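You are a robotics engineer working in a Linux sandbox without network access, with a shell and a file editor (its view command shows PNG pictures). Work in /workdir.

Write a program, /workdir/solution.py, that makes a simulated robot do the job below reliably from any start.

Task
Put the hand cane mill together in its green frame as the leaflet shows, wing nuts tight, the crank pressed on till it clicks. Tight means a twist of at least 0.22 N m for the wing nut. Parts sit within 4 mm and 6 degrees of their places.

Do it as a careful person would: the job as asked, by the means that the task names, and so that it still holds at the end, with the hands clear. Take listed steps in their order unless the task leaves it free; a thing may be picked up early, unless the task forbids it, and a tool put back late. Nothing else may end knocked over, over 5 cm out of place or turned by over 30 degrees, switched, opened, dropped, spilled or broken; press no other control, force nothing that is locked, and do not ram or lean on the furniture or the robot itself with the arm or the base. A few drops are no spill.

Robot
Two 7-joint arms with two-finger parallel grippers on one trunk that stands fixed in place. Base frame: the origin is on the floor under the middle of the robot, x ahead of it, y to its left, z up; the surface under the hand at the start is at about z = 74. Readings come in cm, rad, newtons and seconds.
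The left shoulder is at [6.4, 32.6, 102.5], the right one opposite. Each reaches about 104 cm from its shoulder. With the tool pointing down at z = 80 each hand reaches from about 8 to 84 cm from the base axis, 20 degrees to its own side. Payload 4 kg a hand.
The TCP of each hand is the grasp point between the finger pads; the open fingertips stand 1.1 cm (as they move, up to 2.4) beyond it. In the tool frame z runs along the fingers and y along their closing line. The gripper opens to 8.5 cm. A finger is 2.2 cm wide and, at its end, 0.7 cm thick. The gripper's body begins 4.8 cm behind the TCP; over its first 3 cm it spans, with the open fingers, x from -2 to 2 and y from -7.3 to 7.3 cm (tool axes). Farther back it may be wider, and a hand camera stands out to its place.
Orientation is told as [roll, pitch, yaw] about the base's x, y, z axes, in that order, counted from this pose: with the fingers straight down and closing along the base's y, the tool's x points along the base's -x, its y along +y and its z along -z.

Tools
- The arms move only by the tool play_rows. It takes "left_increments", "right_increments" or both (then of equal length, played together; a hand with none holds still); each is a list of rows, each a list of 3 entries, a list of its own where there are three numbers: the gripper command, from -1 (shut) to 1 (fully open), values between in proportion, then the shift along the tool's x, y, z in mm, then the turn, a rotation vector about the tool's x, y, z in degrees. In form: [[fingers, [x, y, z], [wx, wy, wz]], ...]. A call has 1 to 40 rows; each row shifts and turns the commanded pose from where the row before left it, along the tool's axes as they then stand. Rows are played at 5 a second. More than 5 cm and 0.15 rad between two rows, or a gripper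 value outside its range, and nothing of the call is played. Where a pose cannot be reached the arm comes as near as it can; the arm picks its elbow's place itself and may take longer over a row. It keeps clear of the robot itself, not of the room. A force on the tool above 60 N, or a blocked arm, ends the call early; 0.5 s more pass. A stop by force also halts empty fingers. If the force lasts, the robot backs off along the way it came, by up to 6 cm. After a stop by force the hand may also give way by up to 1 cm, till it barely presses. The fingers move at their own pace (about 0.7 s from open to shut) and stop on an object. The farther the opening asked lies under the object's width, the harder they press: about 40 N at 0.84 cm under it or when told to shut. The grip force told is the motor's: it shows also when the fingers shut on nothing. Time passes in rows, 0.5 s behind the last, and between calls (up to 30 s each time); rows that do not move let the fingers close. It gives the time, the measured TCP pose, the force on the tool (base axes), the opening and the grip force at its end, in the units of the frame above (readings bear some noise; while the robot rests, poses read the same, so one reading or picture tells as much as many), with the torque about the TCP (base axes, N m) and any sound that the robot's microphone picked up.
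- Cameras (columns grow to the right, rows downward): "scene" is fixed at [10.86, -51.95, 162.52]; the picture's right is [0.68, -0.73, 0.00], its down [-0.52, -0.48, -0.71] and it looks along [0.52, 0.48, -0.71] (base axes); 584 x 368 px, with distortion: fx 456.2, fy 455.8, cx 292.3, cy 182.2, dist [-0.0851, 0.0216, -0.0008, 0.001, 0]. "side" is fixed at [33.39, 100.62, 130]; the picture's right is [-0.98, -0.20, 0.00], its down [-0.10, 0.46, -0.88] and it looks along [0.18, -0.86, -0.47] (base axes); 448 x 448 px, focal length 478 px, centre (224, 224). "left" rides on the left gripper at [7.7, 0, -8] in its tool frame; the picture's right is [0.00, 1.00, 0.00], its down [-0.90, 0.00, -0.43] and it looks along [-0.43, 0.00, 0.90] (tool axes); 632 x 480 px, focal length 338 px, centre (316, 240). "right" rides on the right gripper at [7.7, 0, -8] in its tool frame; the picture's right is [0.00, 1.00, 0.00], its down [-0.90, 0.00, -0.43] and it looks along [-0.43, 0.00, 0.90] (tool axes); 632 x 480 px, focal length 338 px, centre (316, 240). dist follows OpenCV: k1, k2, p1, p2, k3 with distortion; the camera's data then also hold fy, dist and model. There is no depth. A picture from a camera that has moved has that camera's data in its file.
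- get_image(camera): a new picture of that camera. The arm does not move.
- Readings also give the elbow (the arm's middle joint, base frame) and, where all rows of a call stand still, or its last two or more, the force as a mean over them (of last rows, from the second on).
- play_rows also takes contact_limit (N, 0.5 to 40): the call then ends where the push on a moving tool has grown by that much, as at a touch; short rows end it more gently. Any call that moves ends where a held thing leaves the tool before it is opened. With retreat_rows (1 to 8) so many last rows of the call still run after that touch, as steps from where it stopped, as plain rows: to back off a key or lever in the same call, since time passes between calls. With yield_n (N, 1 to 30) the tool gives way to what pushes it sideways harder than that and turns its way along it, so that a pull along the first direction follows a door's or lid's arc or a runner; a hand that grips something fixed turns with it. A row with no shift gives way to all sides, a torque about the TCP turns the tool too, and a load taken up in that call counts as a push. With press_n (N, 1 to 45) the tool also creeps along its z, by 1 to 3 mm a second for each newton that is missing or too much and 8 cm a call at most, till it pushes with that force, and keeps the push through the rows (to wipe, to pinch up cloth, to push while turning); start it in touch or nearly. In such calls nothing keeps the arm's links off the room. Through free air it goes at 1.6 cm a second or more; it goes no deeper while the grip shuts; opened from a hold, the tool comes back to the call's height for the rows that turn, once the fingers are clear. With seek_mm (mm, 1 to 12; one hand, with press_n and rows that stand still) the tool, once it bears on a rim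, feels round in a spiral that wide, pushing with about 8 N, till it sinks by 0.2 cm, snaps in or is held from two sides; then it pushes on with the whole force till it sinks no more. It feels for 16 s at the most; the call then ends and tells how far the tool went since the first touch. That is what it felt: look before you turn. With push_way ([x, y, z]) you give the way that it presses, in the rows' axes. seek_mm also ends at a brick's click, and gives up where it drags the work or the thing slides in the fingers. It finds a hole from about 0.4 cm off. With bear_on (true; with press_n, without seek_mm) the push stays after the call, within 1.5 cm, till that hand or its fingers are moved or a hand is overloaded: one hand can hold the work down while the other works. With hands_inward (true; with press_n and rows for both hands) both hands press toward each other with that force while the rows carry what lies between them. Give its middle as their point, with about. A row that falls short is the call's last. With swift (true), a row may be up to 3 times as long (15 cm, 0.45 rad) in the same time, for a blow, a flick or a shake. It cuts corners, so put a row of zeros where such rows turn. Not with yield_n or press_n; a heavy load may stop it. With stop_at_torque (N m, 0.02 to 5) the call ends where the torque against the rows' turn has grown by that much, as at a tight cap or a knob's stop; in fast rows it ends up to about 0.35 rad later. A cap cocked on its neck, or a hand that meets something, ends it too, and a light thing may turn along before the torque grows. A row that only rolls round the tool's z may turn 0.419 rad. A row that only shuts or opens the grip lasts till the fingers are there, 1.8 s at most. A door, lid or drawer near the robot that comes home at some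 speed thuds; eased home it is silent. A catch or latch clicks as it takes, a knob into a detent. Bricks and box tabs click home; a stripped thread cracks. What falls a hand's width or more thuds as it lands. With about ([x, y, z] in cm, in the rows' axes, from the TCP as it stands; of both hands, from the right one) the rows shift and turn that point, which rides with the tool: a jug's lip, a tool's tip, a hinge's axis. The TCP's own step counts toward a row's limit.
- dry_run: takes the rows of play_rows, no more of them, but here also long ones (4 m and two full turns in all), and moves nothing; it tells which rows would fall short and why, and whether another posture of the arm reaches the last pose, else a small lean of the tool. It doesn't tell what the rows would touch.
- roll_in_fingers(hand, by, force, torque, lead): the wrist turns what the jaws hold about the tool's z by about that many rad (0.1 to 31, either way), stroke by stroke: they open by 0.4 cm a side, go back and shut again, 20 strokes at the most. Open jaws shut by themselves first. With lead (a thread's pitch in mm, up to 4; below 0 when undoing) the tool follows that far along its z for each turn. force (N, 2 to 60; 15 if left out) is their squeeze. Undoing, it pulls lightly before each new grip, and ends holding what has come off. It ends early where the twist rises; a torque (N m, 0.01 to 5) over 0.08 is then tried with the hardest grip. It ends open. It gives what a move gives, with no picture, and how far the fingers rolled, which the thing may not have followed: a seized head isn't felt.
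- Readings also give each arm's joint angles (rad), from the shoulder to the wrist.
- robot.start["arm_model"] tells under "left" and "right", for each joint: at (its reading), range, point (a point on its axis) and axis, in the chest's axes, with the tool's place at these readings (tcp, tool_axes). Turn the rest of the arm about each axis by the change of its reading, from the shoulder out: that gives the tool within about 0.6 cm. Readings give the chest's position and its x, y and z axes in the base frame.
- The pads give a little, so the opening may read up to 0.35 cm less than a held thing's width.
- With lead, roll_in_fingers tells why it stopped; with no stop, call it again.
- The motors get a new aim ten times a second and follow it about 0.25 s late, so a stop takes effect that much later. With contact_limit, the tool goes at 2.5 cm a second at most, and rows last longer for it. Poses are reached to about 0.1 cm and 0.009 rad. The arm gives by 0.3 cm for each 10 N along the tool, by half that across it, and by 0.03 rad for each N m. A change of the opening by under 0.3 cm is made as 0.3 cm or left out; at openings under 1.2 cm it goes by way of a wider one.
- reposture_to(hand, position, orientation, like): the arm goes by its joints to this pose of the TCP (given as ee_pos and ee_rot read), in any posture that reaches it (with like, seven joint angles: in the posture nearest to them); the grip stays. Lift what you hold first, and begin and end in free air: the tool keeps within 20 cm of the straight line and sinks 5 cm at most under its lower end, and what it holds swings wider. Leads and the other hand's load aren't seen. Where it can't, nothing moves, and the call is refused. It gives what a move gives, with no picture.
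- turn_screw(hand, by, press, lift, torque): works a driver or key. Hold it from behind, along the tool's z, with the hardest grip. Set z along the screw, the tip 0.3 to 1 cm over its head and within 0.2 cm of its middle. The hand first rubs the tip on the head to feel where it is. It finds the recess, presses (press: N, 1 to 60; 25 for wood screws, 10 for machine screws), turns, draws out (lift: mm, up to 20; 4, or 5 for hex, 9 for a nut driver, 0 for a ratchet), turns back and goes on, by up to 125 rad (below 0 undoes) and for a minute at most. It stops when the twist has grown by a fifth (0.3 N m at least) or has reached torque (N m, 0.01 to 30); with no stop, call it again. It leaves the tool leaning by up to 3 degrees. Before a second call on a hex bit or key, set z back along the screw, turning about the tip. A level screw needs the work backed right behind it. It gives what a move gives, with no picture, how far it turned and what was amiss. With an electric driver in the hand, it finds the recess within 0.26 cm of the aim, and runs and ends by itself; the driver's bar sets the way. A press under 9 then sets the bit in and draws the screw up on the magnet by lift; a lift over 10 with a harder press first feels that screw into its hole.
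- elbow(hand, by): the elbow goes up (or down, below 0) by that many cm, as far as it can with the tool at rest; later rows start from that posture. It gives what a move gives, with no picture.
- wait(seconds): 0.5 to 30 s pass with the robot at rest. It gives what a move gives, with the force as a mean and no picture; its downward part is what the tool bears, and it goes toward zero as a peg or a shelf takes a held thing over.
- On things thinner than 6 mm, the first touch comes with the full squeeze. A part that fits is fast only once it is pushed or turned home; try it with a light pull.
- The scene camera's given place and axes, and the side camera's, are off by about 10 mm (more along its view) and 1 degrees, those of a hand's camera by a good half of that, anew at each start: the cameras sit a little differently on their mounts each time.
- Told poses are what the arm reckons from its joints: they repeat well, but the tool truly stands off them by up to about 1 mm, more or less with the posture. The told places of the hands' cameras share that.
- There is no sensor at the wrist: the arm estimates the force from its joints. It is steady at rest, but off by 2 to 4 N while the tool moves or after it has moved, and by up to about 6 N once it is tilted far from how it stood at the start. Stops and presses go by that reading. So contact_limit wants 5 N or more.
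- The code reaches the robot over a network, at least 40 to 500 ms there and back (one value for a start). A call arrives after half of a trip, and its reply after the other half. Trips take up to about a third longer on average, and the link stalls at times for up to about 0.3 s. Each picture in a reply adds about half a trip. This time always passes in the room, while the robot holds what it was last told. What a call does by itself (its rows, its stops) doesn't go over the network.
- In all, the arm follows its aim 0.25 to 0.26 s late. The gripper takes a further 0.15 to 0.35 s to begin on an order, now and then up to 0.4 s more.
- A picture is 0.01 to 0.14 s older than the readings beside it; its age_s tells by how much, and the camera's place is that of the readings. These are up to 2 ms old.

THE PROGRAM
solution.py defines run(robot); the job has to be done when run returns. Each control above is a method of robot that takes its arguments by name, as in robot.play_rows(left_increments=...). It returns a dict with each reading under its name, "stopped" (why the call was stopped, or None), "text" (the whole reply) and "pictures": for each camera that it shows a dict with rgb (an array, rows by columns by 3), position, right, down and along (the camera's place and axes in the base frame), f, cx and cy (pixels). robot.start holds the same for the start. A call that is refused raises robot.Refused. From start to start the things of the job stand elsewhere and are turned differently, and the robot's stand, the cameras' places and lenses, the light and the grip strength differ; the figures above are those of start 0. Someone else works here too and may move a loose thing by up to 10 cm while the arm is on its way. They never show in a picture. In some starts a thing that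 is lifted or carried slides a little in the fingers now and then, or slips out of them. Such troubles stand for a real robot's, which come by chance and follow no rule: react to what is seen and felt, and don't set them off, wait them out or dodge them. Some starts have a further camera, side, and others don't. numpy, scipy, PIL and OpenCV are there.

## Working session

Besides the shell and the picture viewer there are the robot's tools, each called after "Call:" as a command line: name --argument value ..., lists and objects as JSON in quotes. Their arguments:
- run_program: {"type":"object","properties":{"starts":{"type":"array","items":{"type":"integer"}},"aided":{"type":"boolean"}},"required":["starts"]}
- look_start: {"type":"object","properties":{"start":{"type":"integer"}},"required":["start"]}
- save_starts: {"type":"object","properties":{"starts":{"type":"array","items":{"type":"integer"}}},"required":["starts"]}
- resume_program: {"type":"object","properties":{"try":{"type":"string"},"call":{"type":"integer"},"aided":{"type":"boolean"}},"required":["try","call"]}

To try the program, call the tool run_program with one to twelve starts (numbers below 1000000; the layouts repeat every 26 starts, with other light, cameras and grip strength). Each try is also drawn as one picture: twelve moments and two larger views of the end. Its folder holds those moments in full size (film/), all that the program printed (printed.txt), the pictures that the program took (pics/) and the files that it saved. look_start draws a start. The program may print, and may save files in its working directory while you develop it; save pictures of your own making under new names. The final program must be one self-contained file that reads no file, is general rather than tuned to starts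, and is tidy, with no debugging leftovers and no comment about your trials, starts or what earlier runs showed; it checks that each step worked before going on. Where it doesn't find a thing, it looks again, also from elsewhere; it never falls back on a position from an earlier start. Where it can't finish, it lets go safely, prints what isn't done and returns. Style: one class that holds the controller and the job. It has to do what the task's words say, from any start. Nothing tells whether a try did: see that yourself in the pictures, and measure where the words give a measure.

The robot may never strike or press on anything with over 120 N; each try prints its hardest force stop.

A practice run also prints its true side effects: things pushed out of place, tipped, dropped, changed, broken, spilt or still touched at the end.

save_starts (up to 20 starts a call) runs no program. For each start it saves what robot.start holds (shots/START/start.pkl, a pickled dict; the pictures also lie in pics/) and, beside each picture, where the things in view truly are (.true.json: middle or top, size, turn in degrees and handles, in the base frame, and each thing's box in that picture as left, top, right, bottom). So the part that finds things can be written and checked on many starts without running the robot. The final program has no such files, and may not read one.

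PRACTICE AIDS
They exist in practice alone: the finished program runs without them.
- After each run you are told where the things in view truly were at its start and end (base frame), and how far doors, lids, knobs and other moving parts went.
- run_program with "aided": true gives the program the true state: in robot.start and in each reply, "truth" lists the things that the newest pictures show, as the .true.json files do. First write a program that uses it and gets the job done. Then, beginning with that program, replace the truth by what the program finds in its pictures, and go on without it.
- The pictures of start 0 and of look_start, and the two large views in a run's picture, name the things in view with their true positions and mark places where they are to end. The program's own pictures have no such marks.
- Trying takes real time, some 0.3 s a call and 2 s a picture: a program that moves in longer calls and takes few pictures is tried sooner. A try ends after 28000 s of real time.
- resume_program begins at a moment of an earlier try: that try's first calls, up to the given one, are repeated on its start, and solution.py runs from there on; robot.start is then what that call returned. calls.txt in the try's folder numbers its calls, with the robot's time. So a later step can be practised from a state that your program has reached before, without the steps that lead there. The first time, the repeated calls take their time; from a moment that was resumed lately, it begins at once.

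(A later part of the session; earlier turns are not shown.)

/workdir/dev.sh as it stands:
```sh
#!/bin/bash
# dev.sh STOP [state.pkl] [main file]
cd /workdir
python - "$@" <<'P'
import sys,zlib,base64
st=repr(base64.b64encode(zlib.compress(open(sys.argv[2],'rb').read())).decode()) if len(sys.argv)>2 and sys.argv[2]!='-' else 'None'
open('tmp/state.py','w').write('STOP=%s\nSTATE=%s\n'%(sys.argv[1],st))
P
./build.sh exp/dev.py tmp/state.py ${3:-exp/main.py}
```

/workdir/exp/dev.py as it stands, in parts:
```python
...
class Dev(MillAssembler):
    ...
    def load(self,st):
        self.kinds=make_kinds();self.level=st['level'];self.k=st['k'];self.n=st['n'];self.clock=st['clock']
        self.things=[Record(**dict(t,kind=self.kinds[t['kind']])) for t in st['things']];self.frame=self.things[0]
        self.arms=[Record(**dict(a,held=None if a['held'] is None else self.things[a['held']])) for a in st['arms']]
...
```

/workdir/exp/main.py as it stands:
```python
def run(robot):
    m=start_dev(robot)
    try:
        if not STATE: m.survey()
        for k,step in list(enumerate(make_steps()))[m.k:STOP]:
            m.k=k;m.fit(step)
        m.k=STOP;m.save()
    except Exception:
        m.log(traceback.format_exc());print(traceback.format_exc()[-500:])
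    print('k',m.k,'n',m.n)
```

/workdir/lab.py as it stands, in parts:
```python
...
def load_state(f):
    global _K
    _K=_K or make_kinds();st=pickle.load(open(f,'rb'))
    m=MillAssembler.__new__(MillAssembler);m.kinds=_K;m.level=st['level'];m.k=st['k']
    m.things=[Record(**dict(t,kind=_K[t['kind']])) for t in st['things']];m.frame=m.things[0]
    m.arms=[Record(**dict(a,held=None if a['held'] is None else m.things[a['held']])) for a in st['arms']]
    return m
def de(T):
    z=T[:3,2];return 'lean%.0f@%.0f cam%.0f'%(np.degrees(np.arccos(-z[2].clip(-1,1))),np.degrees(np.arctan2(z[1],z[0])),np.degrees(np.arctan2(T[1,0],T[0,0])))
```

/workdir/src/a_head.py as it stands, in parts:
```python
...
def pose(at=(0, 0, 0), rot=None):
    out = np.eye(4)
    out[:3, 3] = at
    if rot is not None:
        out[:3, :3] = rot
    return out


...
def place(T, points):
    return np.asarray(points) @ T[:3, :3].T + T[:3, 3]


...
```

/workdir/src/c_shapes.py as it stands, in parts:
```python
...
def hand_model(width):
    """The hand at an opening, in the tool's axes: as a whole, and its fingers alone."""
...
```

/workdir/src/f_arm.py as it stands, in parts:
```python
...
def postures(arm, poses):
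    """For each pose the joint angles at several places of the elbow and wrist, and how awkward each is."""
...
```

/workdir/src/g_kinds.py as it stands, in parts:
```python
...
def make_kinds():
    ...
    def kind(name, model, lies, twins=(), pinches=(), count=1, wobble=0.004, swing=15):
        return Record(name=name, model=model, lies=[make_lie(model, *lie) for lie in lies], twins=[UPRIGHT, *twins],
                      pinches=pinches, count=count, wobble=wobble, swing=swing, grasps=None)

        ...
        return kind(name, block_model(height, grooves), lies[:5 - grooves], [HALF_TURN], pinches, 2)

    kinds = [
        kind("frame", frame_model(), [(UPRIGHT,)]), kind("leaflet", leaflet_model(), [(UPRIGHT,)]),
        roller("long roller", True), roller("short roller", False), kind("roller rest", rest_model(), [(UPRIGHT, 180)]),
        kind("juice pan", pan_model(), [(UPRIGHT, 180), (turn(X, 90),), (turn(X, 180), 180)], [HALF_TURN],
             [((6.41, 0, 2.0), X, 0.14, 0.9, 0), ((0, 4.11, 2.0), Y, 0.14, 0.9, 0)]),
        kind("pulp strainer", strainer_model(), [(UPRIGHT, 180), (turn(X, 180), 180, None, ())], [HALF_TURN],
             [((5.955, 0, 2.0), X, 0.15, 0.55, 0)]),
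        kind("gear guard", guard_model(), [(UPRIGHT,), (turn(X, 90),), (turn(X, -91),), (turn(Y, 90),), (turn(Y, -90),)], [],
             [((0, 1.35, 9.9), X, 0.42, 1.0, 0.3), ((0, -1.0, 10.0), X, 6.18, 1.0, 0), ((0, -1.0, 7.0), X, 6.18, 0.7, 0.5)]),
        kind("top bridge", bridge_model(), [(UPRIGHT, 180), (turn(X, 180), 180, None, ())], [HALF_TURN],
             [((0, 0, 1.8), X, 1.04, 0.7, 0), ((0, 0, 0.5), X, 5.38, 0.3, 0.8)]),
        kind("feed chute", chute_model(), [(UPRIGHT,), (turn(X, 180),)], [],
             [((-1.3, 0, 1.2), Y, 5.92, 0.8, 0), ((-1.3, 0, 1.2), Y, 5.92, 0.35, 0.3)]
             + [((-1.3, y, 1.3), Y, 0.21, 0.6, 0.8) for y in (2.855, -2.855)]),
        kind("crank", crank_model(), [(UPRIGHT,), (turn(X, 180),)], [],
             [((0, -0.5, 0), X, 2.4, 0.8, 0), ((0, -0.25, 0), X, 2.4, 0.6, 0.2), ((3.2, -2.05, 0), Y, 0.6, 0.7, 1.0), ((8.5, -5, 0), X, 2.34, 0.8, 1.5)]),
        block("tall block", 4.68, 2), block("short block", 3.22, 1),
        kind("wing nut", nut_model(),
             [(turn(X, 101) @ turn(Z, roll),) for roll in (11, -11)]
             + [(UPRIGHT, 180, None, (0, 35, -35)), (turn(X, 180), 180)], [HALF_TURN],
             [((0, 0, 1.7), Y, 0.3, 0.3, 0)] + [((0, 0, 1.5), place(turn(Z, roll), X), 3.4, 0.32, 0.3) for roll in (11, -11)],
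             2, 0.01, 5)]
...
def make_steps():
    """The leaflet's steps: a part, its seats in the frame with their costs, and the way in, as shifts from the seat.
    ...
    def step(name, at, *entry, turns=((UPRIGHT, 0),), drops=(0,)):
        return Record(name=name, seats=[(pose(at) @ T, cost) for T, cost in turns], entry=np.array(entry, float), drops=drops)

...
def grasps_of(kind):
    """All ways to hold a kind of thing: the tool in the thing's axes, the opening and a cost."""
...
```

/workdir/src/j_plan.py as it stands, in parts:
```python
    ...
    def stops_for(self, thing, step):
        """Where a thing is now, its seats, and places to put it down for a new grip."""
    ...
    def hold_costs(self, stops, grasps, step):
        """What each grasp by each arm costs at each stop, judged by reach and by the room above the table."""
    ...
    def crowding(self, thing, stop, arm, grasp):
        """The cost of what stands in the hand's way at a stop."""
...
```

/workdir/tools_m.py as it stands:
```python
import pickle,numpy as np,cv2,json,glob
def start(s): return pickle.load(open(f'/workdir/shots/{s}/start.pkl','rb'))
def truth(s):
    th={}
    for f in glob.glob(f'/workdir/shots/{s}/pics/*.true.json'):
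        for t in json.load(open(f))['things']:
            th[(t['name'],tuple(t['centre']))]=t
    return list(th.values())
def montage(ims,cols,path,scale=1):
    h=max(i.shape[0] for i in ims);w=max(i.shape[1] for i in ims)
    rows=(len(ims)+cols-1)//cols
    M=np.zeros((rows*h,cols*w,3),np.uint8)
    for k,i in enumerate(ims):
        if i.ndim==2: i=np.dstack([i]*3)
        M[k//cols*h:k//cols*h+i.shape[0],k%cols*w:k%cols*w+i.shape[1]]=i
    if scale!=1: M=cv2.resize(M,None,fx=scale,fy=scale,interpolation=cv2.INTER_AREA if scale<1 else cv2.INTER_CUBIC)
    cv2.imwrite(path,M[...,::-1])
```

```bash
cd /workdir && grep -v "rows\|route\|STATE" runs/022_start0/log.txt | cut -c1-190 | head -90
```

```text
277 t447 PLAN wing nut right  w3.4 cost10.6 legs2 lean1@121 cam-59 -> lean66@72 cam56 [ 46.84 -15.28  74.5 ] cpu0.8
282 t456  place wing nut True q0.66 L316 [ 55.86 -27.52  74.66] d [ 0.02 -0.01 -0.06] [ 0.12 -0.63  0.1 ]
284 t459  place wing nut True q0.63 L398 [ 55.89 -27.55  74.66] d [-0.    0.01  0.04] [-0.17  0.74 -0.17]
291 t469  grip wing nut q0.71 L556 d [-0.06  0.03 -0.05] [-0.01 -0.01 -0.01] w 3.39
291 t469 PLAN wing nut right held w3.4 cost9.6 legs2 lean1@141 cam-59 -> lean66@72 cam56 [ 46.84 -15.28  74.5 ] cpu0.4
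294 t477  grip wing nut q0.69 L556 d [-0.  0. -0.] [-0.  0. -0.] w 3.39
298 t482 PLAN wing nut left  w0.3 cost3.7 legs1 lean0@0 cam-30 -> lean0@-54 cam0 [65.82 15.61 92.01] cpu0.3
303 t492  place wing nut True q0.64 L294 [ 46.59 -15.7   75.07] d [0.   0.81 0.  ] [ 0.02  0.   -2.55]
305 t495  place wing nut True q0.69 L368 [ 46.61 -15.72  75.07] d [-0.03  0.01  0.  ] [-0.03 -0.01  0.26]
310 t502  grip wing nut q0.50 L136 d [-0.04  0.01 -0.03] [-0.01 -0.05  0.01] w 0.31
310 t502 PLAN wing nut left held w0.3 cost3.5 legs1 lean0@88 cam-33 -> lean0@-54 cam0 [65.82 15.61 92.01] cpu0.4
313 t508  grip wing nut q0.47 L136 d [-0.  0. -0.] [-0. -0.  0.] w 0.31
313 t508  drift q0.80 L1995 [ 0.06 -0.08 -0.  ] [ 0.05  0.09 -0.01]
313 t508  off seat [-0.06  0.18  2.11] [-0.22 -0.21 -0.1 ]
315 t510  grip wing nut q0.47 L137 d [-0.  0. -0.] [-0. -0.  0.] w 0.31
315 t510  drift q0.78 L2159 [ 0.07 -0.05  0.  ] [ 0.08  0.06 -0.02]
315 t510  off seat [-0.06  0.    0.9 ] [0.13 0.17 0.38]
317 t511  grip wing nut q0.47 L137 d [-0.  0. -0.] [-0. -0.  0.] w 0.31
317 t511  drift q0.77 L2138 [ 0.05 -0.03  0.01] [ 0.08  0.05 -0.05]
317 t511  off seat [-0.06 -0.01  0.92] [ 0.11  0.18 -0.08]
319 t513  grip wing nut q0.54 L137 d [-0.  0. -0.] [ 0. -0.  0.] w 0.31
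319 t513  drift q0.81 L2270 [ 0.08 -0.02  0.04] [ 0.08  0.03 -0.03]
319 t513  off seat [ 0.06 -0.02 -0.09] [-0.22 -0.1  -0.1 ]
322 t519  drift q0.78 L524 [ 0.08 -0.01  0.  ] [-0.04 -0.02 -0.1 ]
322 t519  nut q0.73 L449 [ 0.01 -0.01  0.64] vs hand [0.02 0.04 0.  ]
340 t564  drift q0.76 L481 [0.08 0.01 0.  ] [-0.03 -0.03 -0.11]
340 t564  nut q0.68 L438 [ 0.01 -0.01  0.45] vs hand [-0.02  0.01 -0.05]
358 t607  drift q0.75 L479 [ 0.09  0.01 -0.  ] [-0.03 -0.04 -0.1 ]
358 t607  nut q0.62 L442 [ 0.01 -0.01  0.3 ] vs hand [ 0.03  0.02 -0.05]
376 t649  tighten True 0.61 -0.04 0.35
378 t650  drift q0.81 L2041 [ 0.08 -0.02  0.03] [ 0.01  0.08 -0.08]
378 t650  nut q0.67 L454 [-0.01 -0.01  0.07] vs hand [-0.01 -0.04 -0.2 ]
380 t652  drift q0.78 L1859 [ 0.1  -0.01  0.04] [ 0.03  0.11 -0.08]
380 t652 SITS wing nut True q0.64 L298 [-0.02 -0.01  0.01] [0.01 0.   0.01]
380 t652 PLAN wing nut right  w3.4 cost11.6 legs2 lean1@17 cam-163 -> lean66@-42 cam-26 [43.72  9.16 74.5 ] cpu0.5
385 t662  place wing nut True q0.65 L317 [ 68.65 -36.79  74.66] d [-0.08  0.02  0.02] [ 0.15  0.7  -0.15]
387 t665  place wing nut True q0.66 L421 [ 68.59 -36.78  74.66] d [-0.03  0.01  0.05] [ 0.08  0.43 -0.08]
394 t676  grip wing nut q0.61 L562 d [-0.01 -0.01 -0.  ] [ 0.02  0.03 -0.  ] w 3.35
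394 t676 PLAN wing nut right held w3.4 cost10.1 legs2 lean1@10 cam-162 -> lean66@-42 cam-26 [43.72  9.16 74.5 ] cpu0.5
397 t683  grip wing nut q0.70 L562 d [-0. -0. -0.] [0. 0. 0.] w 3.35
401 t689 PLAN wing nut left  w0.3 cost3.8 legs1 lean0@0 cam60 -> lean0@-54 cam0 [62.03  4.4  92.03] cpu0.3
406 t700  place wing nut True q0.63 L295 [43.8   9.12 75.07] d [-0.    0.24  0.  ] [-0.01  0.01  0.58]
408 t703  place wing nut True q0.63 L335 [43.8   9.11 75.07] d [-0. -0.  0.] [-0.01  0.01  0.16]
413 t709  grip wing nut q0.51 L139 d [0.02 0.02 0.01] [-0.03  0.03  0.01] w 0.31
413 t709 PLAN wing nut left held w0.3 cost3.5 legs1 lean0@-95 cam61 -> lean0@-54 cam0 [62.03  4.4  92.03] cpu0.3
416 t714  grip wing nut q0.56 L139 d [0. 0. 0.] [-0.  0. -0.] w 0.31
416 t714  drift q0.80 L1817 [ 0.08 -0.01  0.07] [-0.01  0.01  0.01]
416 t714  off seat [-0.07 -0.13  2.04] [ 0.4  -0.19 -0.3 ]
418 t716  grip wing nut q0.50 L139 d [0. 0. 0.] [-0.  0. -0.] w 0.31
418 t716  drift q0.78 L1684 [ 0.08 -0.01  0.08] [-0.01  0.05 -0.08]
418 t716  off seat [-0.07  0.01  1.  ] [-0.19  0.31  0.27]
420 t717  grip wing nut q0.50 L139 d [0. 0. 0.] [-0.  0. -0.] w 0.31
420 t717  drift q0.78 L1717 [ 0.08 -0.    0.05] [ 0.04 -0.   -0.08]
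420 t717  off seat [ 0.05 -0.02  0.91] [-0.03  0.18 -0.02]
422 t719  grip wing nut q0.46 L139 d [ 0. -0.  0.] [-0.  0. -0.] w 0.31
422 t719  drift q0.79 L1804 [ 0.11 -0.02  0.05] [ 0.03 -0.01 -0.09]
422 t719  off seat [ 0.01 -0.05 -0.1 ] [-0.08  0.12 -0.04]
425 t726  drift q0.78 L2162 [ 0.14 -0.01  0.05] [-0.07  0.03 -0.05]
425 t726  nut q0.74 L443 [-0.01 -0.    0.6 ] vs hand [ 0.06 -0.03 -0.04]
443 t770  drift q0.81 L2057 [ 0.14 -0.    0.04] [-0.04  0.04 -0.1 ]
443 t770  nut q0.71 L446 [-0.01  0.    0.42] vs hand [0.09 0.02 0.05]
461 t812  drift q0.82 L2078 [ 0.13 -0.01  0.  ] [-0.04  0.03 -0.12]
461 t812  nut q0.70 L420 [-0.01 -0.    0.23] vs hand [ 0.1   0.01 -0.09]
479 t854  tighten True 0.55 0.02 0.35
481 t855  drift q0.81 L2356 [0.09 0.01 0.01] [ 0.01 -0.03 -0.04]
481 t855  nut q0.74 L463 [-0.01 -0.02  0.1 ] vs hand [-0.02  0.03 -0.04]
483 t856  drift q0.79 L2129 [ 0.16 -0.02  0.03] [ 0.02  0.14 -0.07]
483 t856 SITS wing nut True q0.69 L342 [-0.05 -0.01  0.02] [ 0.   -0.    0.02]
483 t856 TROUBLE no grip takes the feed chute to its place
483 t856 TROUBLE no grip takes the feed chute to its place
483 t856 Traceback (most recent call last):
  File "solution.py", line 1445, in run
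    m.fit(steps[k])
    ~~~~~^^^^^^^^^^
  File "solution.py", line 1315, in fit
    raise LookupError(f"the {step.name} isn't in its place")
LookupError: the feed chute isn't in its place
```

View /workdir/runs/022_start0/film.png

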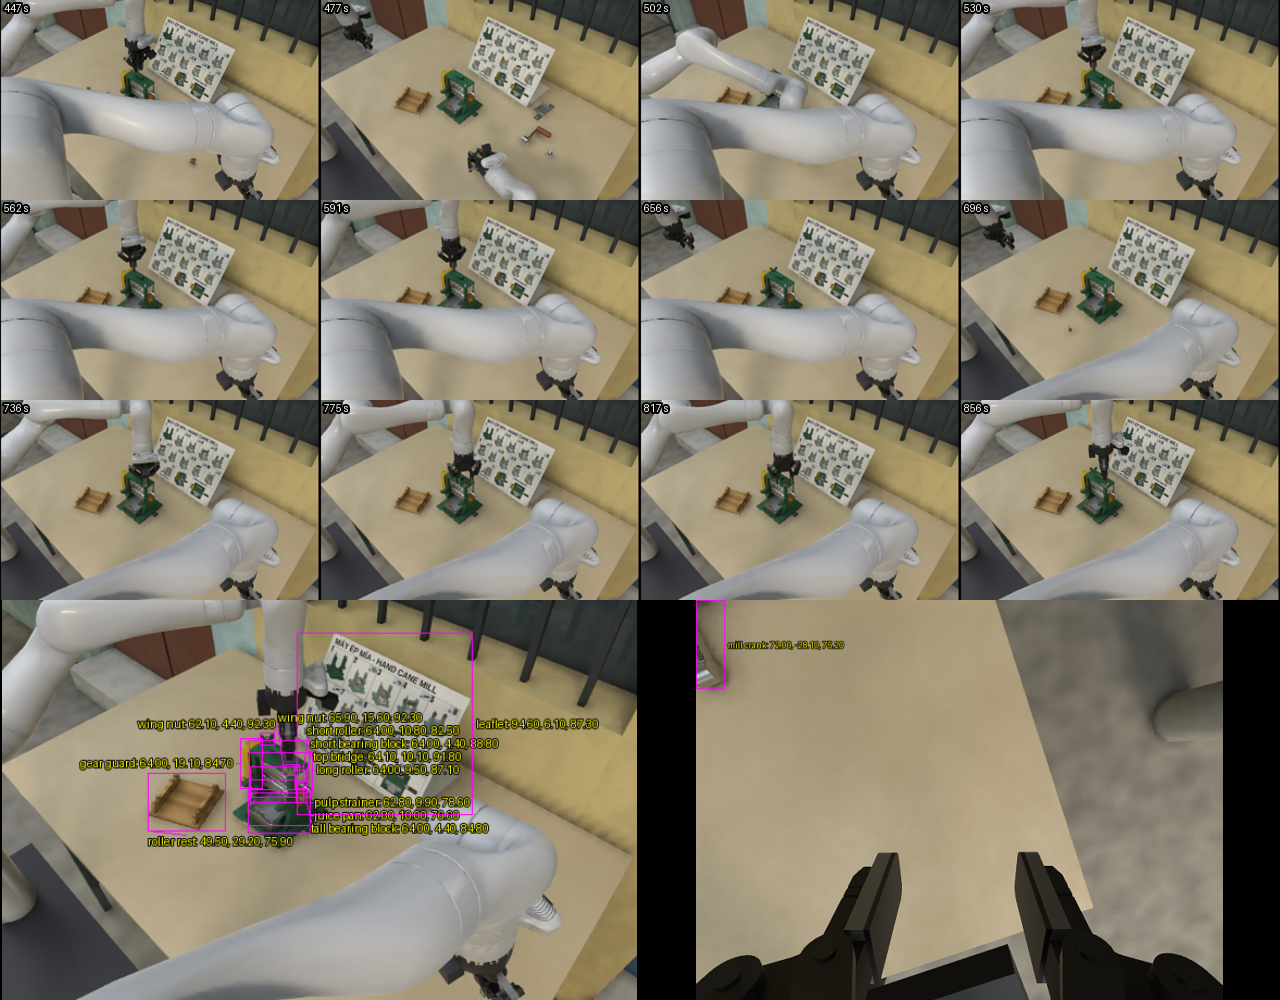

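```bash
cd /workdir && cat > tmp/p2.py <<'E'
from lab import *
m=load_state('runs/022_start0/s0483.pkl');steps=make_steps();step=steps[12]
th=[t for t in m.things if t.kind.name==step.name][0]
print(th.pose)
stops,ends=m.stops_for(th,step);G=grasps_of(th.kind);holds=list(itertools.product(m.arms,G))
c=m.hold_costs(stops,G,step)
print(c.shape,[np.isfinite(c[k]).sum() for k in [0,*ends]])
for e in ends:
    for h in np.flatnonzero(np.isfinite(c[e])): print(e,holds[h][0].name,holds[h][1].width,de(stops[e].pose@holds[h][1].tool),c[e,h].round(2),m.crowding(th,stops[e],*holds[h]))
for h in np.flatnonzero(np.isfinite(c[0])): print(holds[h][0].name,holds[h][1].width,de(th.pose@holds[h][1].tool),c[0,h].round(2),m.crowding(th,stops[0],*holds[h]), np.isfinite(c[3:,h]).sum())
E
python -c "exec(open('tmp/p2.py').read())" | head -120
```

```text
[[ -0.115   0.993  -0.001  87.367]
 [ -0.993  -0.115   0.006 -20.847]
 [  0.006   0.001   1.     74.079]
 [  0.      0.      0.      1.   ]]
(122, 208) [np.int64(0), np.int64(88)]
1 left 5.92 lean0@-54 cam-180 0.36 0.004629625132708635
1 left 5.92 lean0@-54 cam0 0.18 0.004629625132708635
1 left 5.92 lean15@-179 cam-180 0.58 inf
1 left 5.92 lean15@-179 cam0 0.32 inf
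1 left 5.92 lean30@-180 cam-180 2.35 inf
1 left 5.92 lean30@-180 cam0 2.0 inf
1 left 5.92 lean60@0 cam-180 1.79 0.11506095587100551
1 left 5.92 lean60@0 cam0 1.96 0.11506095587100551
1 left 5.92 lean45@-0 cam-180 1.17 0.07352941176470588
1 left 5.92 lean45@-0 cam0 1.33 0.07352941176470588
1 left 5.92 lean30@-0 cam-180 0.83 0.07352941176470588
1 left 5.92 lean30@-0 cam0 0.83 0.07352941176470588
1 left 5.92 lean15@-0 cam-180 0.49 0.04035382764510824
1 left 5.92 lean15@-0 cam0 0.46 0.04035382764510824
1 left 5.92 lean0@-54 cam-180 0.51 0.0
1 left 5.92 lean0@-54 cam0 0.33 0.0
1 left 5.92 lean15@-179 cam-180 0.74 inf
1 left 5.92 lean15@-179 cam0 0.46 inf
1 left 5.92 lean30@-180 cam-180 2.71 inf
1 left 5.92 lean30@-180 cam0 2.35 inf
1 left 5.92 lean60@0 cam-180 1.96 0.054504572240298484
1 left 5.92 lean60@0 cam0 2.14 0.054504572240298484
1 left 5.92 lean45@-0 cam-180 1.31 0.012082148612927349
1 left 5.92 lean45@-0 cam0 1.48 0.012082148612927349
1 left 5.92 lean30@-0 cam-180 0.98 0.004629625132708635
1 left 5.92 lean30@-0 cam0 0.98 0.004629625132708635
1 left 5.92 lean15@-0 cam-180 0.64 0.004629625132708635
1 left 5.92 lean15@-0 cam0 0.6 0.004629625132708635
1 left 0.21 lean0@-54 cam-180 0.78 0.00581397618262501
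1 left 0.21 lean0@-54 cam0 0.58 0.00581397618262501
1 left 0.21 lean15@-179 cam-180 1.0 0.49026128138742514
1 left 0.21 lean15@-179 cam0 0.72 0.6270388430054958
1 left 0.21 lean30@-180 cam-180 2.76 inf
1 left 0.21 lean30@-180 cam0 2.39 inf
1 left 0.21 lean45@-0 cam-180 1.8 0.00581397618262501
1 left 0.21 lean45@-0 cam0 1.95 0.00581397618262501
1 left 0.21 lean30@-0 cam-180 1.33 0.00581397618262501
1 left 0.21 lean30@-0 cam0 1.33 0.00581397618262501
1 left 0.21 lean15@-0 cam-180 0.89 0.00581397618262501
1 left 0.21 lean15@-0 cam0 0.85 0.00581397618262501
1 left 0.21 lean0@-54 cam-180 0.75 0.00581397618262501
1 left 0.21 lean0@-54 cam0 0.58 0.00581397618262501
1 left 0.21 lean15@-179 cam-180 0.97 inf
1 left 0.21 lean15@-179 cam0 0.71 inf
1 left 0.21 lean45@-0 cam-180 1.74 0.00581397618262501
1 left 0.21 lean45@-0 cam0 1.9 0.00581397618262501
1 left 0.21 lean30@-0 cam-180 1.32 0.00581397618262501
1 left 0.21 lean30@-0 cam0 1.32 0.00581397618262501
1 left 0.21 lean15@-0 cam-180 0.88 0.00581397618262501
1 left 0.21 lean15@-0 cam0 0.85 0.00581397618262501
1 right 5.92 lean0@-54 cam-180 0.33 0.004629625132708635
1 right 5.92 lean0@-54 cam0 0.2 0.004629625132708635
1 right 5.92 lean60@0 cam-180 1.34 0.11506095587100551
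1 right 5.92 lean60@0 cam0 1.54 0.11506095587100551
1 right 5.92 lean45@-0 cam-180 1.07 0.07352941176470588
1 right 5.92 lean45@-0 cam0 1.11 0.07352941176470588
1 right 5.92 lean30@-0 cam-180 0.75 0.07352941176470588
1 right 5.92 lean30@-0 cam0 0.75 0.07352941176470588
1 right 5.92 lean15@-0 cam-180 0.46 0.04035382764510824
1 right 5.92 lean15@-0 cam0 0.44 0.04035382764510824
1 right 5.92 lean0@-54 cam-180 0.49 0.0
1 right 5.92 lean0@-54 cam0 0.36 0.0
1 right 5.92 lean60@0 cam-180 1.49 0.054504572240298484
1 right 5.92 lean60@0 cam0 1.69 0.054504572240298484
1 right 5.92 lean45@-0 cam-180 1.22 0.012082148612927349
1 right 5.92 lean45@-0 cam0 1.26 0.012082148612927349
1 right 5.92 lean30@-0 cam-180 0.9 0.004629625132708635
1 right 5.92 lean30@-0 cam0 0.9 0.004629625132708635
1 right 5.92 lean15@-0 cam-180 0.61 0.004629625132708635
1 right 5.92 lean15@-0 cam0 0.59 0.004629625132708635
1 right 0.21 lean0@-54 cam-180 1.07 0.00581397618262501
1 right 0.21 lean0@-54 cam0 0.93 0.00581397618262501
1 right 0.21 lean45@-0 cam-180 1.65 0.00581397618262501
1 right 0.21 lean45@-0 cam0 1.67 0.00581397618262501
1 right 0.21 lean30@-0 cam-180 1.23 0.00581397618262501
1 right 0.21 lean30@-0 cam0 1.23 0.00581397618262501
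1 right 0.21 lean15@-0 cam-180 0.86 0.00581397618262501
1 right 0.21 lean15@-0 cam0 0.83 0.00581397618262501
1 right 0.21 lean0@-54 cam-180 0.71 0.00581397618262501
1 right 0.21 lean0@-54 cam0 0.58 0.00581397618262501
1 right 0.21 lean15@-179 cam-180 2.95 inf
1 right 0.21 lean15@-179 cam0 2.7 inf
1 right 0.21 lean45@-0 cam-180 1.67 0.00581397618262501
1 right 0.21 lean45@-0 cam0 1.74 0.00581397618262501
1 right 0.21 lean30@-0 cam-180 1.26 0.00581397618262501
1 right 0.21 lean30@-0 cam0 1.26 0.00581397618262501
1 right 0.21 lean15@-0 cam-180 0.86 0.00581397618262501
1 right 0.21 lean15@-0 cam0 0.84 0.00581397618262501
```

```bash
cd /workdir && cat plantest.py; cat tools_m.py | head -40; ls shots | tr '\n' ' '; python -c "
import json
d=json.load(open('shots/0/pics/000_scene.true.json')) if __import__('os').path.exists('shots/0/pics/000_scene.true.json') else None
print(str(d)[:900])"; ls shots/0 shots/0/pics
```

```text
from lab import *
from tools_m import start,truth
NAMES={'juice pan':'juice pan','pulp strainer':'pulp strainer','short roller':'short roller','long roller':'long roller','tall bearing block':'tall block','short bearing block':'short block','gear guard':'gear guard','top bridge':'top bridge','feed chute':'feed chute','wing nut':'wing nut','mill crank':'crank','roller rest':'roller rest'}
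def true_things(K,tr):
    out=[]
    for t in tr:
        if t['name'] not in NAMES: continue
        k=K[NAMES[t['name']]];yaw=t['yaw']+{'crank':0,'wing nut':0,'short roller':180,'long roller':180}.get(k.name,90)
        if 'roller' in k.name: yaw=(yaw+90)%180-90
        if any(o.kind is k and np.hypot(*(place(o.pose,k.model.middle)[:2]-t['centre'][:2]))<1 for o in out): continue
        out.append(Record(kind=k,pose=shift(*t['centre'][:2],74)@turn(Z,yaw)@k.lies[0].pose,fitted=False,source=None))
    return out
def setup(s,yc):
    m=MillAssembler(Record(start=start(s)))
    m.frame=Record(kind=m.kinds['frame'],pose=shift(64,yc,74),fitted=True)
    m.things=[m.frame,Record(kind=m.kinds['leaflet'],pose=shift(86,yc+8,74),fitted=True)]+true_things(m.kinds,truth(s))
    return m
def describe(T):
    z=T[:3,2];return 'lean%.0f@%.0f cam%.0f'%(np.degrees(np.arccos(-z[2].clip(-1,1))),np.degrees(np.arctan2(z[1],z[0])),np.degrees(np.arctan2(T[1,0],T[0,0])))
if __name__=='__main__':
  for a in sys.argv[1:]:
    s,yc=map(int,a.split(':'));m=setup(s,yc);print('start',s,len(m.things))
    for step in make_steps():
        c=[t for t in m.things if t.kind.name==step.name and not t.fitted]
        if not c: print(step.name,'missing');continue
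        th=c[0];t=time.time();out='%-13s %s'%(step.name,th.pose[:2,3].round())
        try:
            for i in range(4):
                leg=m.plan(th,step)
                out+=' | %s w%.1f c%.1f %s -> %s'%(leg.arm.name[0],leg.grasp.width,leg.cost,describe(th.pose@leg.grasp.tool),describe(leg.stop.pose@leg.grasp.tool))
                th.pose=leg.stop.rest
                if leg.stop.seat: break
                out+=' %s'%th.pose[:2,3].round()
        except RuntimeError as e: out+=' FAIL %s'%e;th.pose=m.frame.pose@step.seats[0][0]
        th.fitted=True
        print(out,'%.1fs'%(time.time()-t))
import pickle,numpy as np,cv2,json,glob
def start(s): return pickle.load(open(f'/workdir/shots/{s}/start.pkl','rb'))
def truth(s):
    th={}
    for f in glob.glob(f'/workdir/shots/{s}/pics/*.true.json'):
        for t in json.load(open(f))['things']:
            th[(t['name'],tuple(t['centre']))]=t
    return list(th.values())
def montage(ims,cols,path,scale=1):
    h=max(i.shape[0] for i in ims);w=max(i.shape[1] for i in ims)
    rows=(len(ims)+cols-1)//cols
    M=np.zeros((rows*h,cols*w,3),np.uint8)
    for k,i in enumerate(ims):
        if i.ndim==2: i=np.dstack([i]*3)
        M[k//cols*h:k//cols*h+i.shape[0],k%cols*w:k%cols*w+i.shape[1]]=i
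    if scale!=1: M=cv2.resize(M,None,fx=scale,fy=scale,interpolation=cv2.INTER_AREA if scale<1 else cv2.INTER_CUBIC)
    cv2.imwrite(path,M[...,::-1])
0 1 10 11 12 13 14 15 16 17 18 19 2 20 21 22 23 24 25 26 27 28 29 3 30 31 32 33 34 35 36 37 38 39 4 5 6 7 8 9 {'time_s': 0.0, 'things': [{'name': 'juice pan', 'centre': [69.0, 30.2, 75.6], 'size': [8.4, 13.0, 3.2], 'yaw': -62.0, 'tilt': 0, 'foot_top_z': [74.0, 77.2], 'box': [200, 127, 242, 163]}, {'name': 'pulp strainer', 'centre': [63.7, 50.7, 75.4], 'size': [8.8, 12.1, 2.8], 'yaw': -47.0, 'tilt': 0, 'foot_top_z': [74.0, 76.8], 'box': [147, 128, 173, 141]}, {'name': 'short roller', 'centre': [52.9, 31.6, 77.6], 'size': [4.6, 4.6, 15.2], 'yaw': -157.0, 'tilt': 90, 'foot_top_z': [75.1, 80.1], 'box': [144, 156, 199, 179]}, {'name': 'long roller', 'centre': [46.0, 27.1, 77.6], 'size': [4.6, 4.6, 18.0], 'yaw': -157.0, 'tilt': 90, 'foot_top_z': [75.1, 80.1], 'box': [127, 171, 193, 201]}, {'name': 'tall bearing block', 'centre': [44.8, 4.9, 76.3], 'size': [2.1, 3.0, 4.7], 'yaw': -50.0, 'tilt': 0, 'foot_top_z': [74.0, 78.7], 'box': [208, 230, 222, 253]}, {'name': 'short bearing block', 'centre': [51.4,
shots/0:
pics
start.pkl

shots/0/pics:
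000_left.json
000_left.png
000_left.true.json
000_right.json
000_right.png
000_right.true.json
000_scene.json
000_scene.png
000_scene.true.json
000_side.json
000_side.png
000_side.true.json
```

```bash
cd /workdir && python - <<'E'
s=open('src/g_kinds.py').read()
s=s.replace("""             + [((-1.3, y, 1.3), Y, 0.21, 0.6, 0.8) for y in (2.855, -2.855)]),""","""             + [pinch for y in (2.855, -2.855) for pinch in (((-1.3, y, 1.3), Y, 0.21, 0.6, 0.8), ((0, y, 1.2), X, 5.66, 0.7, 1.2))]),""")
open('src/g_kinds.py','w').write(s)
E
cat > tmp/p3.py <<'E'
from lab import *
from tools_m import truth
import collections,matplotlib
D=collections.defaultdict(list)
for s in range(26):
    for t in truth(s): D[t['name']].append(t['centre'][:2]+[t['yaw'],t['tilt']])
for n,v in D.items():
    v=np.array(v);r=np.hypot(v[:,0]-6,np.abs(v[:,1])-33)
    print(n,len(v),'x',v[:,0].min(),v[:,0].max(),'y',v[:,1].min(),v[:,1].max(),'r',np.sort(r)[-4:].round(),'tilts',set(v[:,3].round()))
E
sed -i 's/,matplotlib//' tmp/p3.py; python -c "exec(open('tmp/p3.py').read())"
```

```text
juice pan 26 x 42.6 76.5 y 6.7 37.5 r [71. 72. 72. 73.] tilts {np.float64(0.0)}
pulp strainer 26 x 40.7 93.2 y 28.8 53.6 r [81. 84. 86. 87.] tilts {np.float64(0.0)}
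short roller 26 x 50.3 65.6 y 17.2 40.0 r [55. 57. 58. 60.] tilts {np.float64(90.0)}
long roller 26 x 42.4 57.3 y 16.2 38.9 r [48. 49. 49. 52.] tilts {np.float64(90.0)}
tall bearing block 52 x 36.5 79.5 y -50.6 21.3 r [73. 74. 77. 80.] tilts {np.float64(0.0)}
short bearing block 52 x 35.2 79.1 y -61.4 2.9 r [72. 73. 75. 75.] tilts {np.float64(0.0)}
gear guard 26 x 45.1 91.5 y -50.8 -16.2 r [82. 83. 84. 87.] tilts {np.float64(0.0)}
top bridge 26 x 38.9 91.3 y -45.1 -0.5 r [79. 83. 83. 85.] tilts {np.float64(0.0)}
feed chute 26 x 48.0 96.6 y -54.8 7.1 r [85. 86. 89. 91.] tilts {np.float64(0.0)}
wing nut 52 x 34.2 87.4 y -50.5 19.5 r [76. 79. 80. 82.] tilts {np.float64(100.0)}
mill crank 26 x 54.4 78.4 y -52.4 -18.8 r [66. 68. 71. 73.] tilts {np.float64(90.0)}
roller rest 20 x 46.2 61.4 y 20.1 36.7 r [50. 51. 52. 56.] tilts {np.float64(0.0)}
```

```bash
cd /workdir && python - <<'E'
s=open('src/g_kinds.py').read()
s=s.replace("[((5.955, 0, 2.0), X, 0.15, 0.55, 0)]),","[((5.955, 0, 2.0), X, 0.15, 0.55, 0)] + [((x, 4.01, 0.8), Y, 0.84, 0.5, 1.5) for x in (0, 3, -3)]),")
s=s.replace("((0, -1.0, 7.0), X, 6.18, 0.7, 0.5)]),","((0, -1.0, 7.0), X, 6.18, 0.7, 0.5),\n              ((0, -0.06, 10.4), Y, 4.07, 0.8, 1.2)]),")
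s=s.replace("((0, 0, 0.5), X, 5.38, 0.3, 0.8)]),","((0, 0, 0.5), X, 5.38, 0.3, 0.8), ((0, 0, 1.8), Y, 4.24, 0.7, 1.0)]),")
open('src/g_kinds.py','w').write(s)
E
./dev.sh 14 runs/022_start0/s0483.pkl exp/n2.py; tail -3 runs/022_start0/calls.txt | cut -c1-150
```

```text
1450 solution.py
481 854.8 s get_image
482 856.0 s play_rows
483 856.1 s get_image
```

Call:
resume_program --try "022_start0" --call 483

```text
start 0: the program ran to its end; ended at 897 s after 24 calls; force stops 0; side effects: none; picture: runs/023_start0/film.png
truly, at the start (base frame, cm): juice pan middle [69.0, 30.2, 75.6], turned -62.0 degrees; pulp strainer middle [63.7, 50.7, 75.4], turned -47.0 degrees; short roller middle [52.9, 31.6, 77.6], turned -157.0 degrees; long roller middle [46.0, 27.1, 77.6], turned -157.0 degrees; tall bearing block middle [44.8, 4.9, 76.3], turned -50.0 degrees; short bearing block middle [51.4, 2.9, 75.6], turned -178.0 degrees; tall bearing block middle [68.4, -9.4, 76.3], turned -86.0 degrees; short bearing block middle [77.4, -39.2, 75.6], turned 34.0 degrees; gear guard middle [83.6, -30.3, 79.5], turned -138.0 degrees; top bridge middle [50.4, -11.4, 75.3], turned 53.0 degrees; feed chute middle [87.5, -20.9, 75.0], turned 174.0 degrees; wing nut middle [68.8, -36.8, 74.6], turned -76.0 degrees; wing nut middle [55.9, -27.5, 74.6], turned 33.0 degrees; mill crank middle [72.0, -28.1, 75.2], turned 1.0 degrees; roller rest middle [49.4, 29.2, 75.9], turned -67.0 degrees
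truly, at the end (base frame, cm): juice pan middle [62.8, 10.0, 76.6], turned -90.0 degrees; pulp strainer middle [62.8, 9.9, 78.6], turned -90.0 degrees; short roller middle [64.0, 10.8, 82.5], turned -180.0 degrees; long roller middle [64.0, 9.5, 87.1], turned 180.0 degrees; tall bearing block middle [64.0, 4.4, 84.8], turned -90.0 degrees; short bearing block middle [64.0, 4.4, 88.8], turned 90.0 degrees; gear guard middle [64.0, 19.1, 84.7], turned -90.0 degrees; top bridge middle [64.1, 10.1, 91.8], turned -90.0 degrees; feed chute middle [94.0, -24.1, 75.0], turned 174.0 degrees; wing nut middle [62.1, 4.4, 92.3], turned -42.0 degrees; wing nut middle [65.9, 15.6, 92.3], turned 141.0 degrees; mill crank middle [72.0, -28.1, 75.2], turned 1.0 degrees; roller rest middle [49.5, 29.2, 75.9], turned -67.0 degrees; leaflet middle [94.6, 6.1, 87.3], turned -93.0 degrees
trying again: the fingers missed the feed chute
trying again: no grip takes the feed chute to its place
Traceback (most recent call last):
  File "solution.py", line 1446, in run
    m.fit(steps[k])
    ~~~~~^^^^^^^^^^
  File "solution.py", line 1316, in fit
    raise LookupError(f"the {step.name} isn't in its place")
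LookupError: the feed chute isn't in its place

k 12 n 507
```

```bash
cd /workdir && cut -c1-220 runs/023_start0/log.txt | head -60; ls runs/023_start0 runs/023_start0/pics | tr '\n' ' '
```

```text
483 t856 STATE step 12
483 t856 PLAN feed chute right  w5.7 cost10.3 legs2 lean15@-8 cam-7 -> lean15@90 cam90 [ 52.98 -33.    74.02] cpu1.2
485 t862  route left True [ 44.    48.   102.02] err [0.11 0.16] cpu0.0 6s [-0.35  0.1   0.04  1.88 -0.02  0.91  0.05]
487 t866  route right True [ 81.88 -20.15  85.21] err [0.11 0.27] cpu0.0 4s [ 3.06 -1.36  1.73  0.61  1.48  1.45 -0.65]
488 t866  place feed chute True q0.78 L1465 [ 87.48 -20.88  75.1 ] d [0.   0.11 0.02] [-0.07 -0.02  0.11]
489 t868   rows 10 {'contact_limit': 7} [82.43, -20.53, 83.32] F [0.5, 0.9, -1.3] T 0.05 w 6.86 
489 t868   extra {'right hand out of reach, approached as far as the arm can': 'row 5 (row 5: joint 1 at its end (1 is at the shoulder); short by 0.5 cm and 0.0 rad)'}
490 t868  place feed chute True q0.79 L1473 [ 87.47 -20.89  75.13] d [ 0.01 -0.01  0.03] [-0.1  -0.01  0.13]
491 t870   rows 13 {'contact_limit': 7} [82.7, -20.48, 82.38] F [1.2, 0.6, -0.3] T 0.19 w 6.86 
491 t870   extra {'right hand out of reach, approached as far as the arm can': 'row 3 (row 3: joint 1 at its end (1 is at the shoulder); short by 0.5 cm and 0.0 rad)'}
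492 t874   rows 31 {'contact_limit': 7} [83.27, -20.87, 79.81] F [1.5, 0.9, 2.2] T 0.23 w 6.86 
492 t874   extra {'right hand out of reach, approached as far as the arm can': 'row 16 (row 16: joint 1 at its end (1 is at the shoulder); short by 0.3 cm and 0.0 rad)'}
493 t882   rows 35 {'contact_limit': 5} [84.15, -21.54, 76.27] F [1.8, 1.3, 1.5] T 0.0 w 6.86 
494 t882   extra {'right hand out of reach, approached as far as the arm can': 'row 1 (row 1: joint 1 at its end (1 is at the shoulder); short by 0.8 cm and 0.017 rad)'}
497 t887 TROUBLE the fingers missed the feed chute
497 t887 STATE step 12
497 t887 PLAN feed chute right  w5.7 cost10.4 legs2 lean15@-8 cam-6 -> lean15@90 cam90 [ 52.98 -33.    74.02] cpu0.7
499 t889  route right True [ 82.02 -20.2   85.27] err [0.02 0.41] cpu0.0 2s [ 3.06 -1.39  1.62  0.61  1.59  1.48 -0.64]
500 t889  place feed chute False q0.08 L1450 [ 87.47 -20.89  75.13] d [0. 0. 0.] [0. 0. 0.]
503 t893  route right True [ 84.14 -21.38  92.57] err [0.1 0.3] cpu0.0 2s [ 2.93 -1.31  1.55  0.78  1.58  1.37 -0.43]
506 t897  route right True [ 81.98 -26.25  91.24] err [0.09 0.56] cpu0.0 4s [ 2.78 -1.32  1.55  0.97  1.57  1.35 -1.71]
507 t897 STATE step 12
507 t897 TROUBLE no grip takes the feed chute to its place
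507 t897 STATE step 12
507 t897 Traceback (most recent call last):
  File "solution.py", line 1446, in run
    m.fit(steps[k])
    ~~~~~^^^^^^^^^^
  File "solution.py", line 1316, in fit
    raise LookupError(f"the {step.name} isn't in its place")
LookupError: the feed chute isn't in its place

runs/023_start0: calls.txt film film.png log.txt o0488.jpg o0490.jpg o0500.jpg pics printed.txt s0483.pkl s0497.pkl s0507.pkl solution.py v0488_place.pkl v0490_place.pkl v0500_place.pkl  runs/023_start0/pics: 531_left.json 531_left.png 537_right.json 537_right.png 539_right.json 539_right.png 549_right.json 549_right.png 553_right.json 553_right.png 556_right.json 556_right.png 
```

```bash
cd /workdir && grep "route" runs/022_start0/log.txt | cut -c1-160 | head -20; grep -h "route" runs/014_start*/log.txt | awk -F'[' '{print $NF}' | tr -d ']' | awk '$2<0.15' | head -30; python - <<'E'
import pickle
s=pickle.load(open('/workdir/shots/0/start.pkl','rb'));print(s['arm_model']['right']['range'])
E
```

```text
279 t453  route left True [ 44.    48.   102.02] err [0.07 0.28] cpu0.0 6s [-0.44  0.1  -0.07  1.88  0.    0.91  0.03]
281 t456  route right True [ 56.22 -28.11  85.59] err [0.01 0.21] cpu0.0 3s [ 0.36  0.69  0.46  1.58 -0.36  0.96 -0.81]
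293 t477  route right True [ 46.81 -15.89  78.46] err [0.11 0.51] cpu0.0 8s [-1.02  1.54 -1.04  2.15 -0.15  0.07  1.9 ]
300 t487  route right True [ 44.   -48.   102.02] err [0.25 0.34] cpu0.0 5s [-0.73  0.12 -0.39  1.86  0.06  0.91 -0.02]
302 t492  route left True [ 47.   -15.    86.86] err [0.08 0.33] cpu0.0 5s [ 0.69  0.96 -0.42  0.97  0.37  1.27 -0.54]
312 t508  route left True [65.84 15.63 98.02] err [0.24 0.13] cpu0.1 6s [ 0.14  0.85 -0.37  0.81  0.27  1.51 -0.41]
382 t656  route left True [ 44.    48.   102.02] err [0.14 0.4 ] cpu0.0 4s [-0.54  0.1  -0.17  1.88  0.02  0.91  0.01]
384 t662  route right True [ 68.08 -37.03  85.59] err [0.06 0.13] cpu0.0 6s [ 0.02  0.9   0.2   1.08 -0.17  1.17 -2.68]
396 t683  route right True [43.37  9.72 78.43] err [0.27 0.51] cpu0.1 8s [ 1.46  1.34  0.39  1.    0.62  1.45 -2.16]
403 t696  route right True [ 44.   -48.   102.02] err [0.08 0.21] cpu0.0 7s [ 1.55 -0.32  1.68  1.91  0.44  0.97 -0.39]
405 t700  route left True [44.    9.   86.86] err [0.07 0.32] cpu0.0 4s [ 0.49  0.54 -0.11  1.76  0.08  0.84 -1.69]
415 t714  route left True [62.    4.43 98.08] err [0.17 0.49] cpu0.1 5s [ 0.38  0.87 -0.3   0.76  0.23  1.54 -0.57]
-0.3   0.09  0.09  1.88 -0.01  0.91  0.05
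-0.15  0.09  0.25  1.89 -0.04  0.9   0.08
-0.28  0.09  0.11  1.88 -0.02  0.91  0.06
 0.09  0.09  0.52  1.89 -0.07  0.91  0.11
 0.12  0.09  0.56  1.9  -0.09  0.91  0.12
 0.62  0.14  1.16  1.91 -0.23  0.92  0.29
 0.23  0.1   0.69  1.9  -0.12  0.91  0.16
 0.58  0.14  1.11  1.91 -0.21  0.92  0.27
50.4   0.11 cpu0.1 0s 0
50.41  0.1  cpu0.1 0s 0
 0.53  0.12  1.02  1.91 -0.16  0.92  0.21
 0.51  0.13  1.02  1.9  -0.18  0.92  0.23
 0.55  0.13  1.06  1.91 -0.19  0.92  0.24
 0.47  0.11  0.96  1.9  -0.15  0.92  0.2 
[[-3.05433, 3.05433], [-2.19911, 2.19911], [-3.05433, 3.05433], [0.03491, 2.53073], [-3.05433, 3.05433], [-2.04204, 2.04204], [-3.05433, 3.05433]]
```

```bash
cd /workdir && sed -i 's#022_start0/s0483#023_start0/s0507#; /^for e in ends/,+1d' tmp/p2.py && cat >> tmp/p2.py <<'E'
for g in G:
    T=th.pose@g.tool
    if 5.6<g.width<5.7 and T[0,2]>0 and T[2,0]>0: print(de(T),T[:3,3],np.linalg.norm(place(T,-31*Z)-m.arms[1].shoulder).round(1),np.linalg.norm(place(T,-31*Z)+2*Z-m.arms[1].shoulder).round(1),(place(T,hand_model(5.7).whole.corners)[:,2].min()-m.level).round(2),postures(m.arms[1],[T])[1].min())
E
python -c "exec(open('tmp/p2.py').read())" | head -60
```

```text
[[ -0.093   0.996  -0.002  94.091]
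 [ -0.996  -0.093   0.    -24.13 ]
 [  0.      0.002   1.     74.066]
 [  0.      0.      0.      1.   ]]
(122, 368) [np.int64(2), np.int64(144)]
right 5.66 lean30@-5 cam-5 1.52 1.2221229369309115 0
right 5.66 lean30@-5 cam175 1.84 1.2221229369309115 0
lean0@-7 cam-5 [ 96.928 -24.395  76.56 ] 91.4 91.5 0.56 inf
lean15@-5 cam-5 [ 96.596 -24.364  76.515] 83.1 83.3 0.3 inf
lean30@-5 cam-5 [ 96.287 -24.335  76.386] 75.5 75.5 0.1 inf
lean45@-5 cam-5 [ 96.022 -24.31   76.181] 69.1 69.0 -0.02 0.5322791359517246
lean60@-5 cam-5 [ 95.819 -24.291  75.914] 65.0 64.7 -0.05 0.7264067409499637
lean135@-5 cam175 [ 96.027 -24.311  74.36 ] 85.3 84.2 -29.42 inf
lean150@-5 cam175 [ 96.293 -24.336  74.157] 93.6 92.4 -34.08 inf
lean165@-5 cam175 [ 96.602 -24.365  74.029] 101.7 100.5 -36.33 inf
lean0@-7 cam-5 [ 91.243 -23.864  76.546] 85.8 85.9 0.54 inf
lean15@-5 cam-5 [ 90.911 -23.833  76.501] 77.6 77.7 0.28 inf
lean30@-5 cam-5 [ 90.602 -23.804  76.372] 69.9 70.0 0.09 0.5458777826829475
lean45@-5 cam-5 [ 90.337 -23.779  76.167] 63.6 63.5 -0.03 0.5295466689884022
lean60@-5 cam-5 [ 90.134 -23.76   75.9  ] 59.6 59.2 -0.06 0.7365656019021153
lean75@-5 cam-5 [ 90.007 -23.748  75.589] 58.6 58.0 -1.82 0.6204678910827559
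lean90@-5 cam173 [ 89.964 -23.744  75.256] 60.9 60.0 -4.86 0.554715686163406
lean105@-5 cam175 [ 90.009 -23.749  74.923] 66.0 64.9 -14.3 0.5677867487869295
lean120@-5 cam175 [ 90.137 -23.761  74.612] 72.9 71.8 -22.68 2.9056590904442956
lean135@-5 cam175 [ 90.342 -23.78   74.346] 80.9 79.7 -29.43 inf
lean150@-5 cam175 [ 90.608 -23.805  74.142] 89.2 88.0 -34.09 inf
lean165@-5 cam175 [ 90.917 -23.834  74.015] 97.1 96.0 -36.34 inf
```

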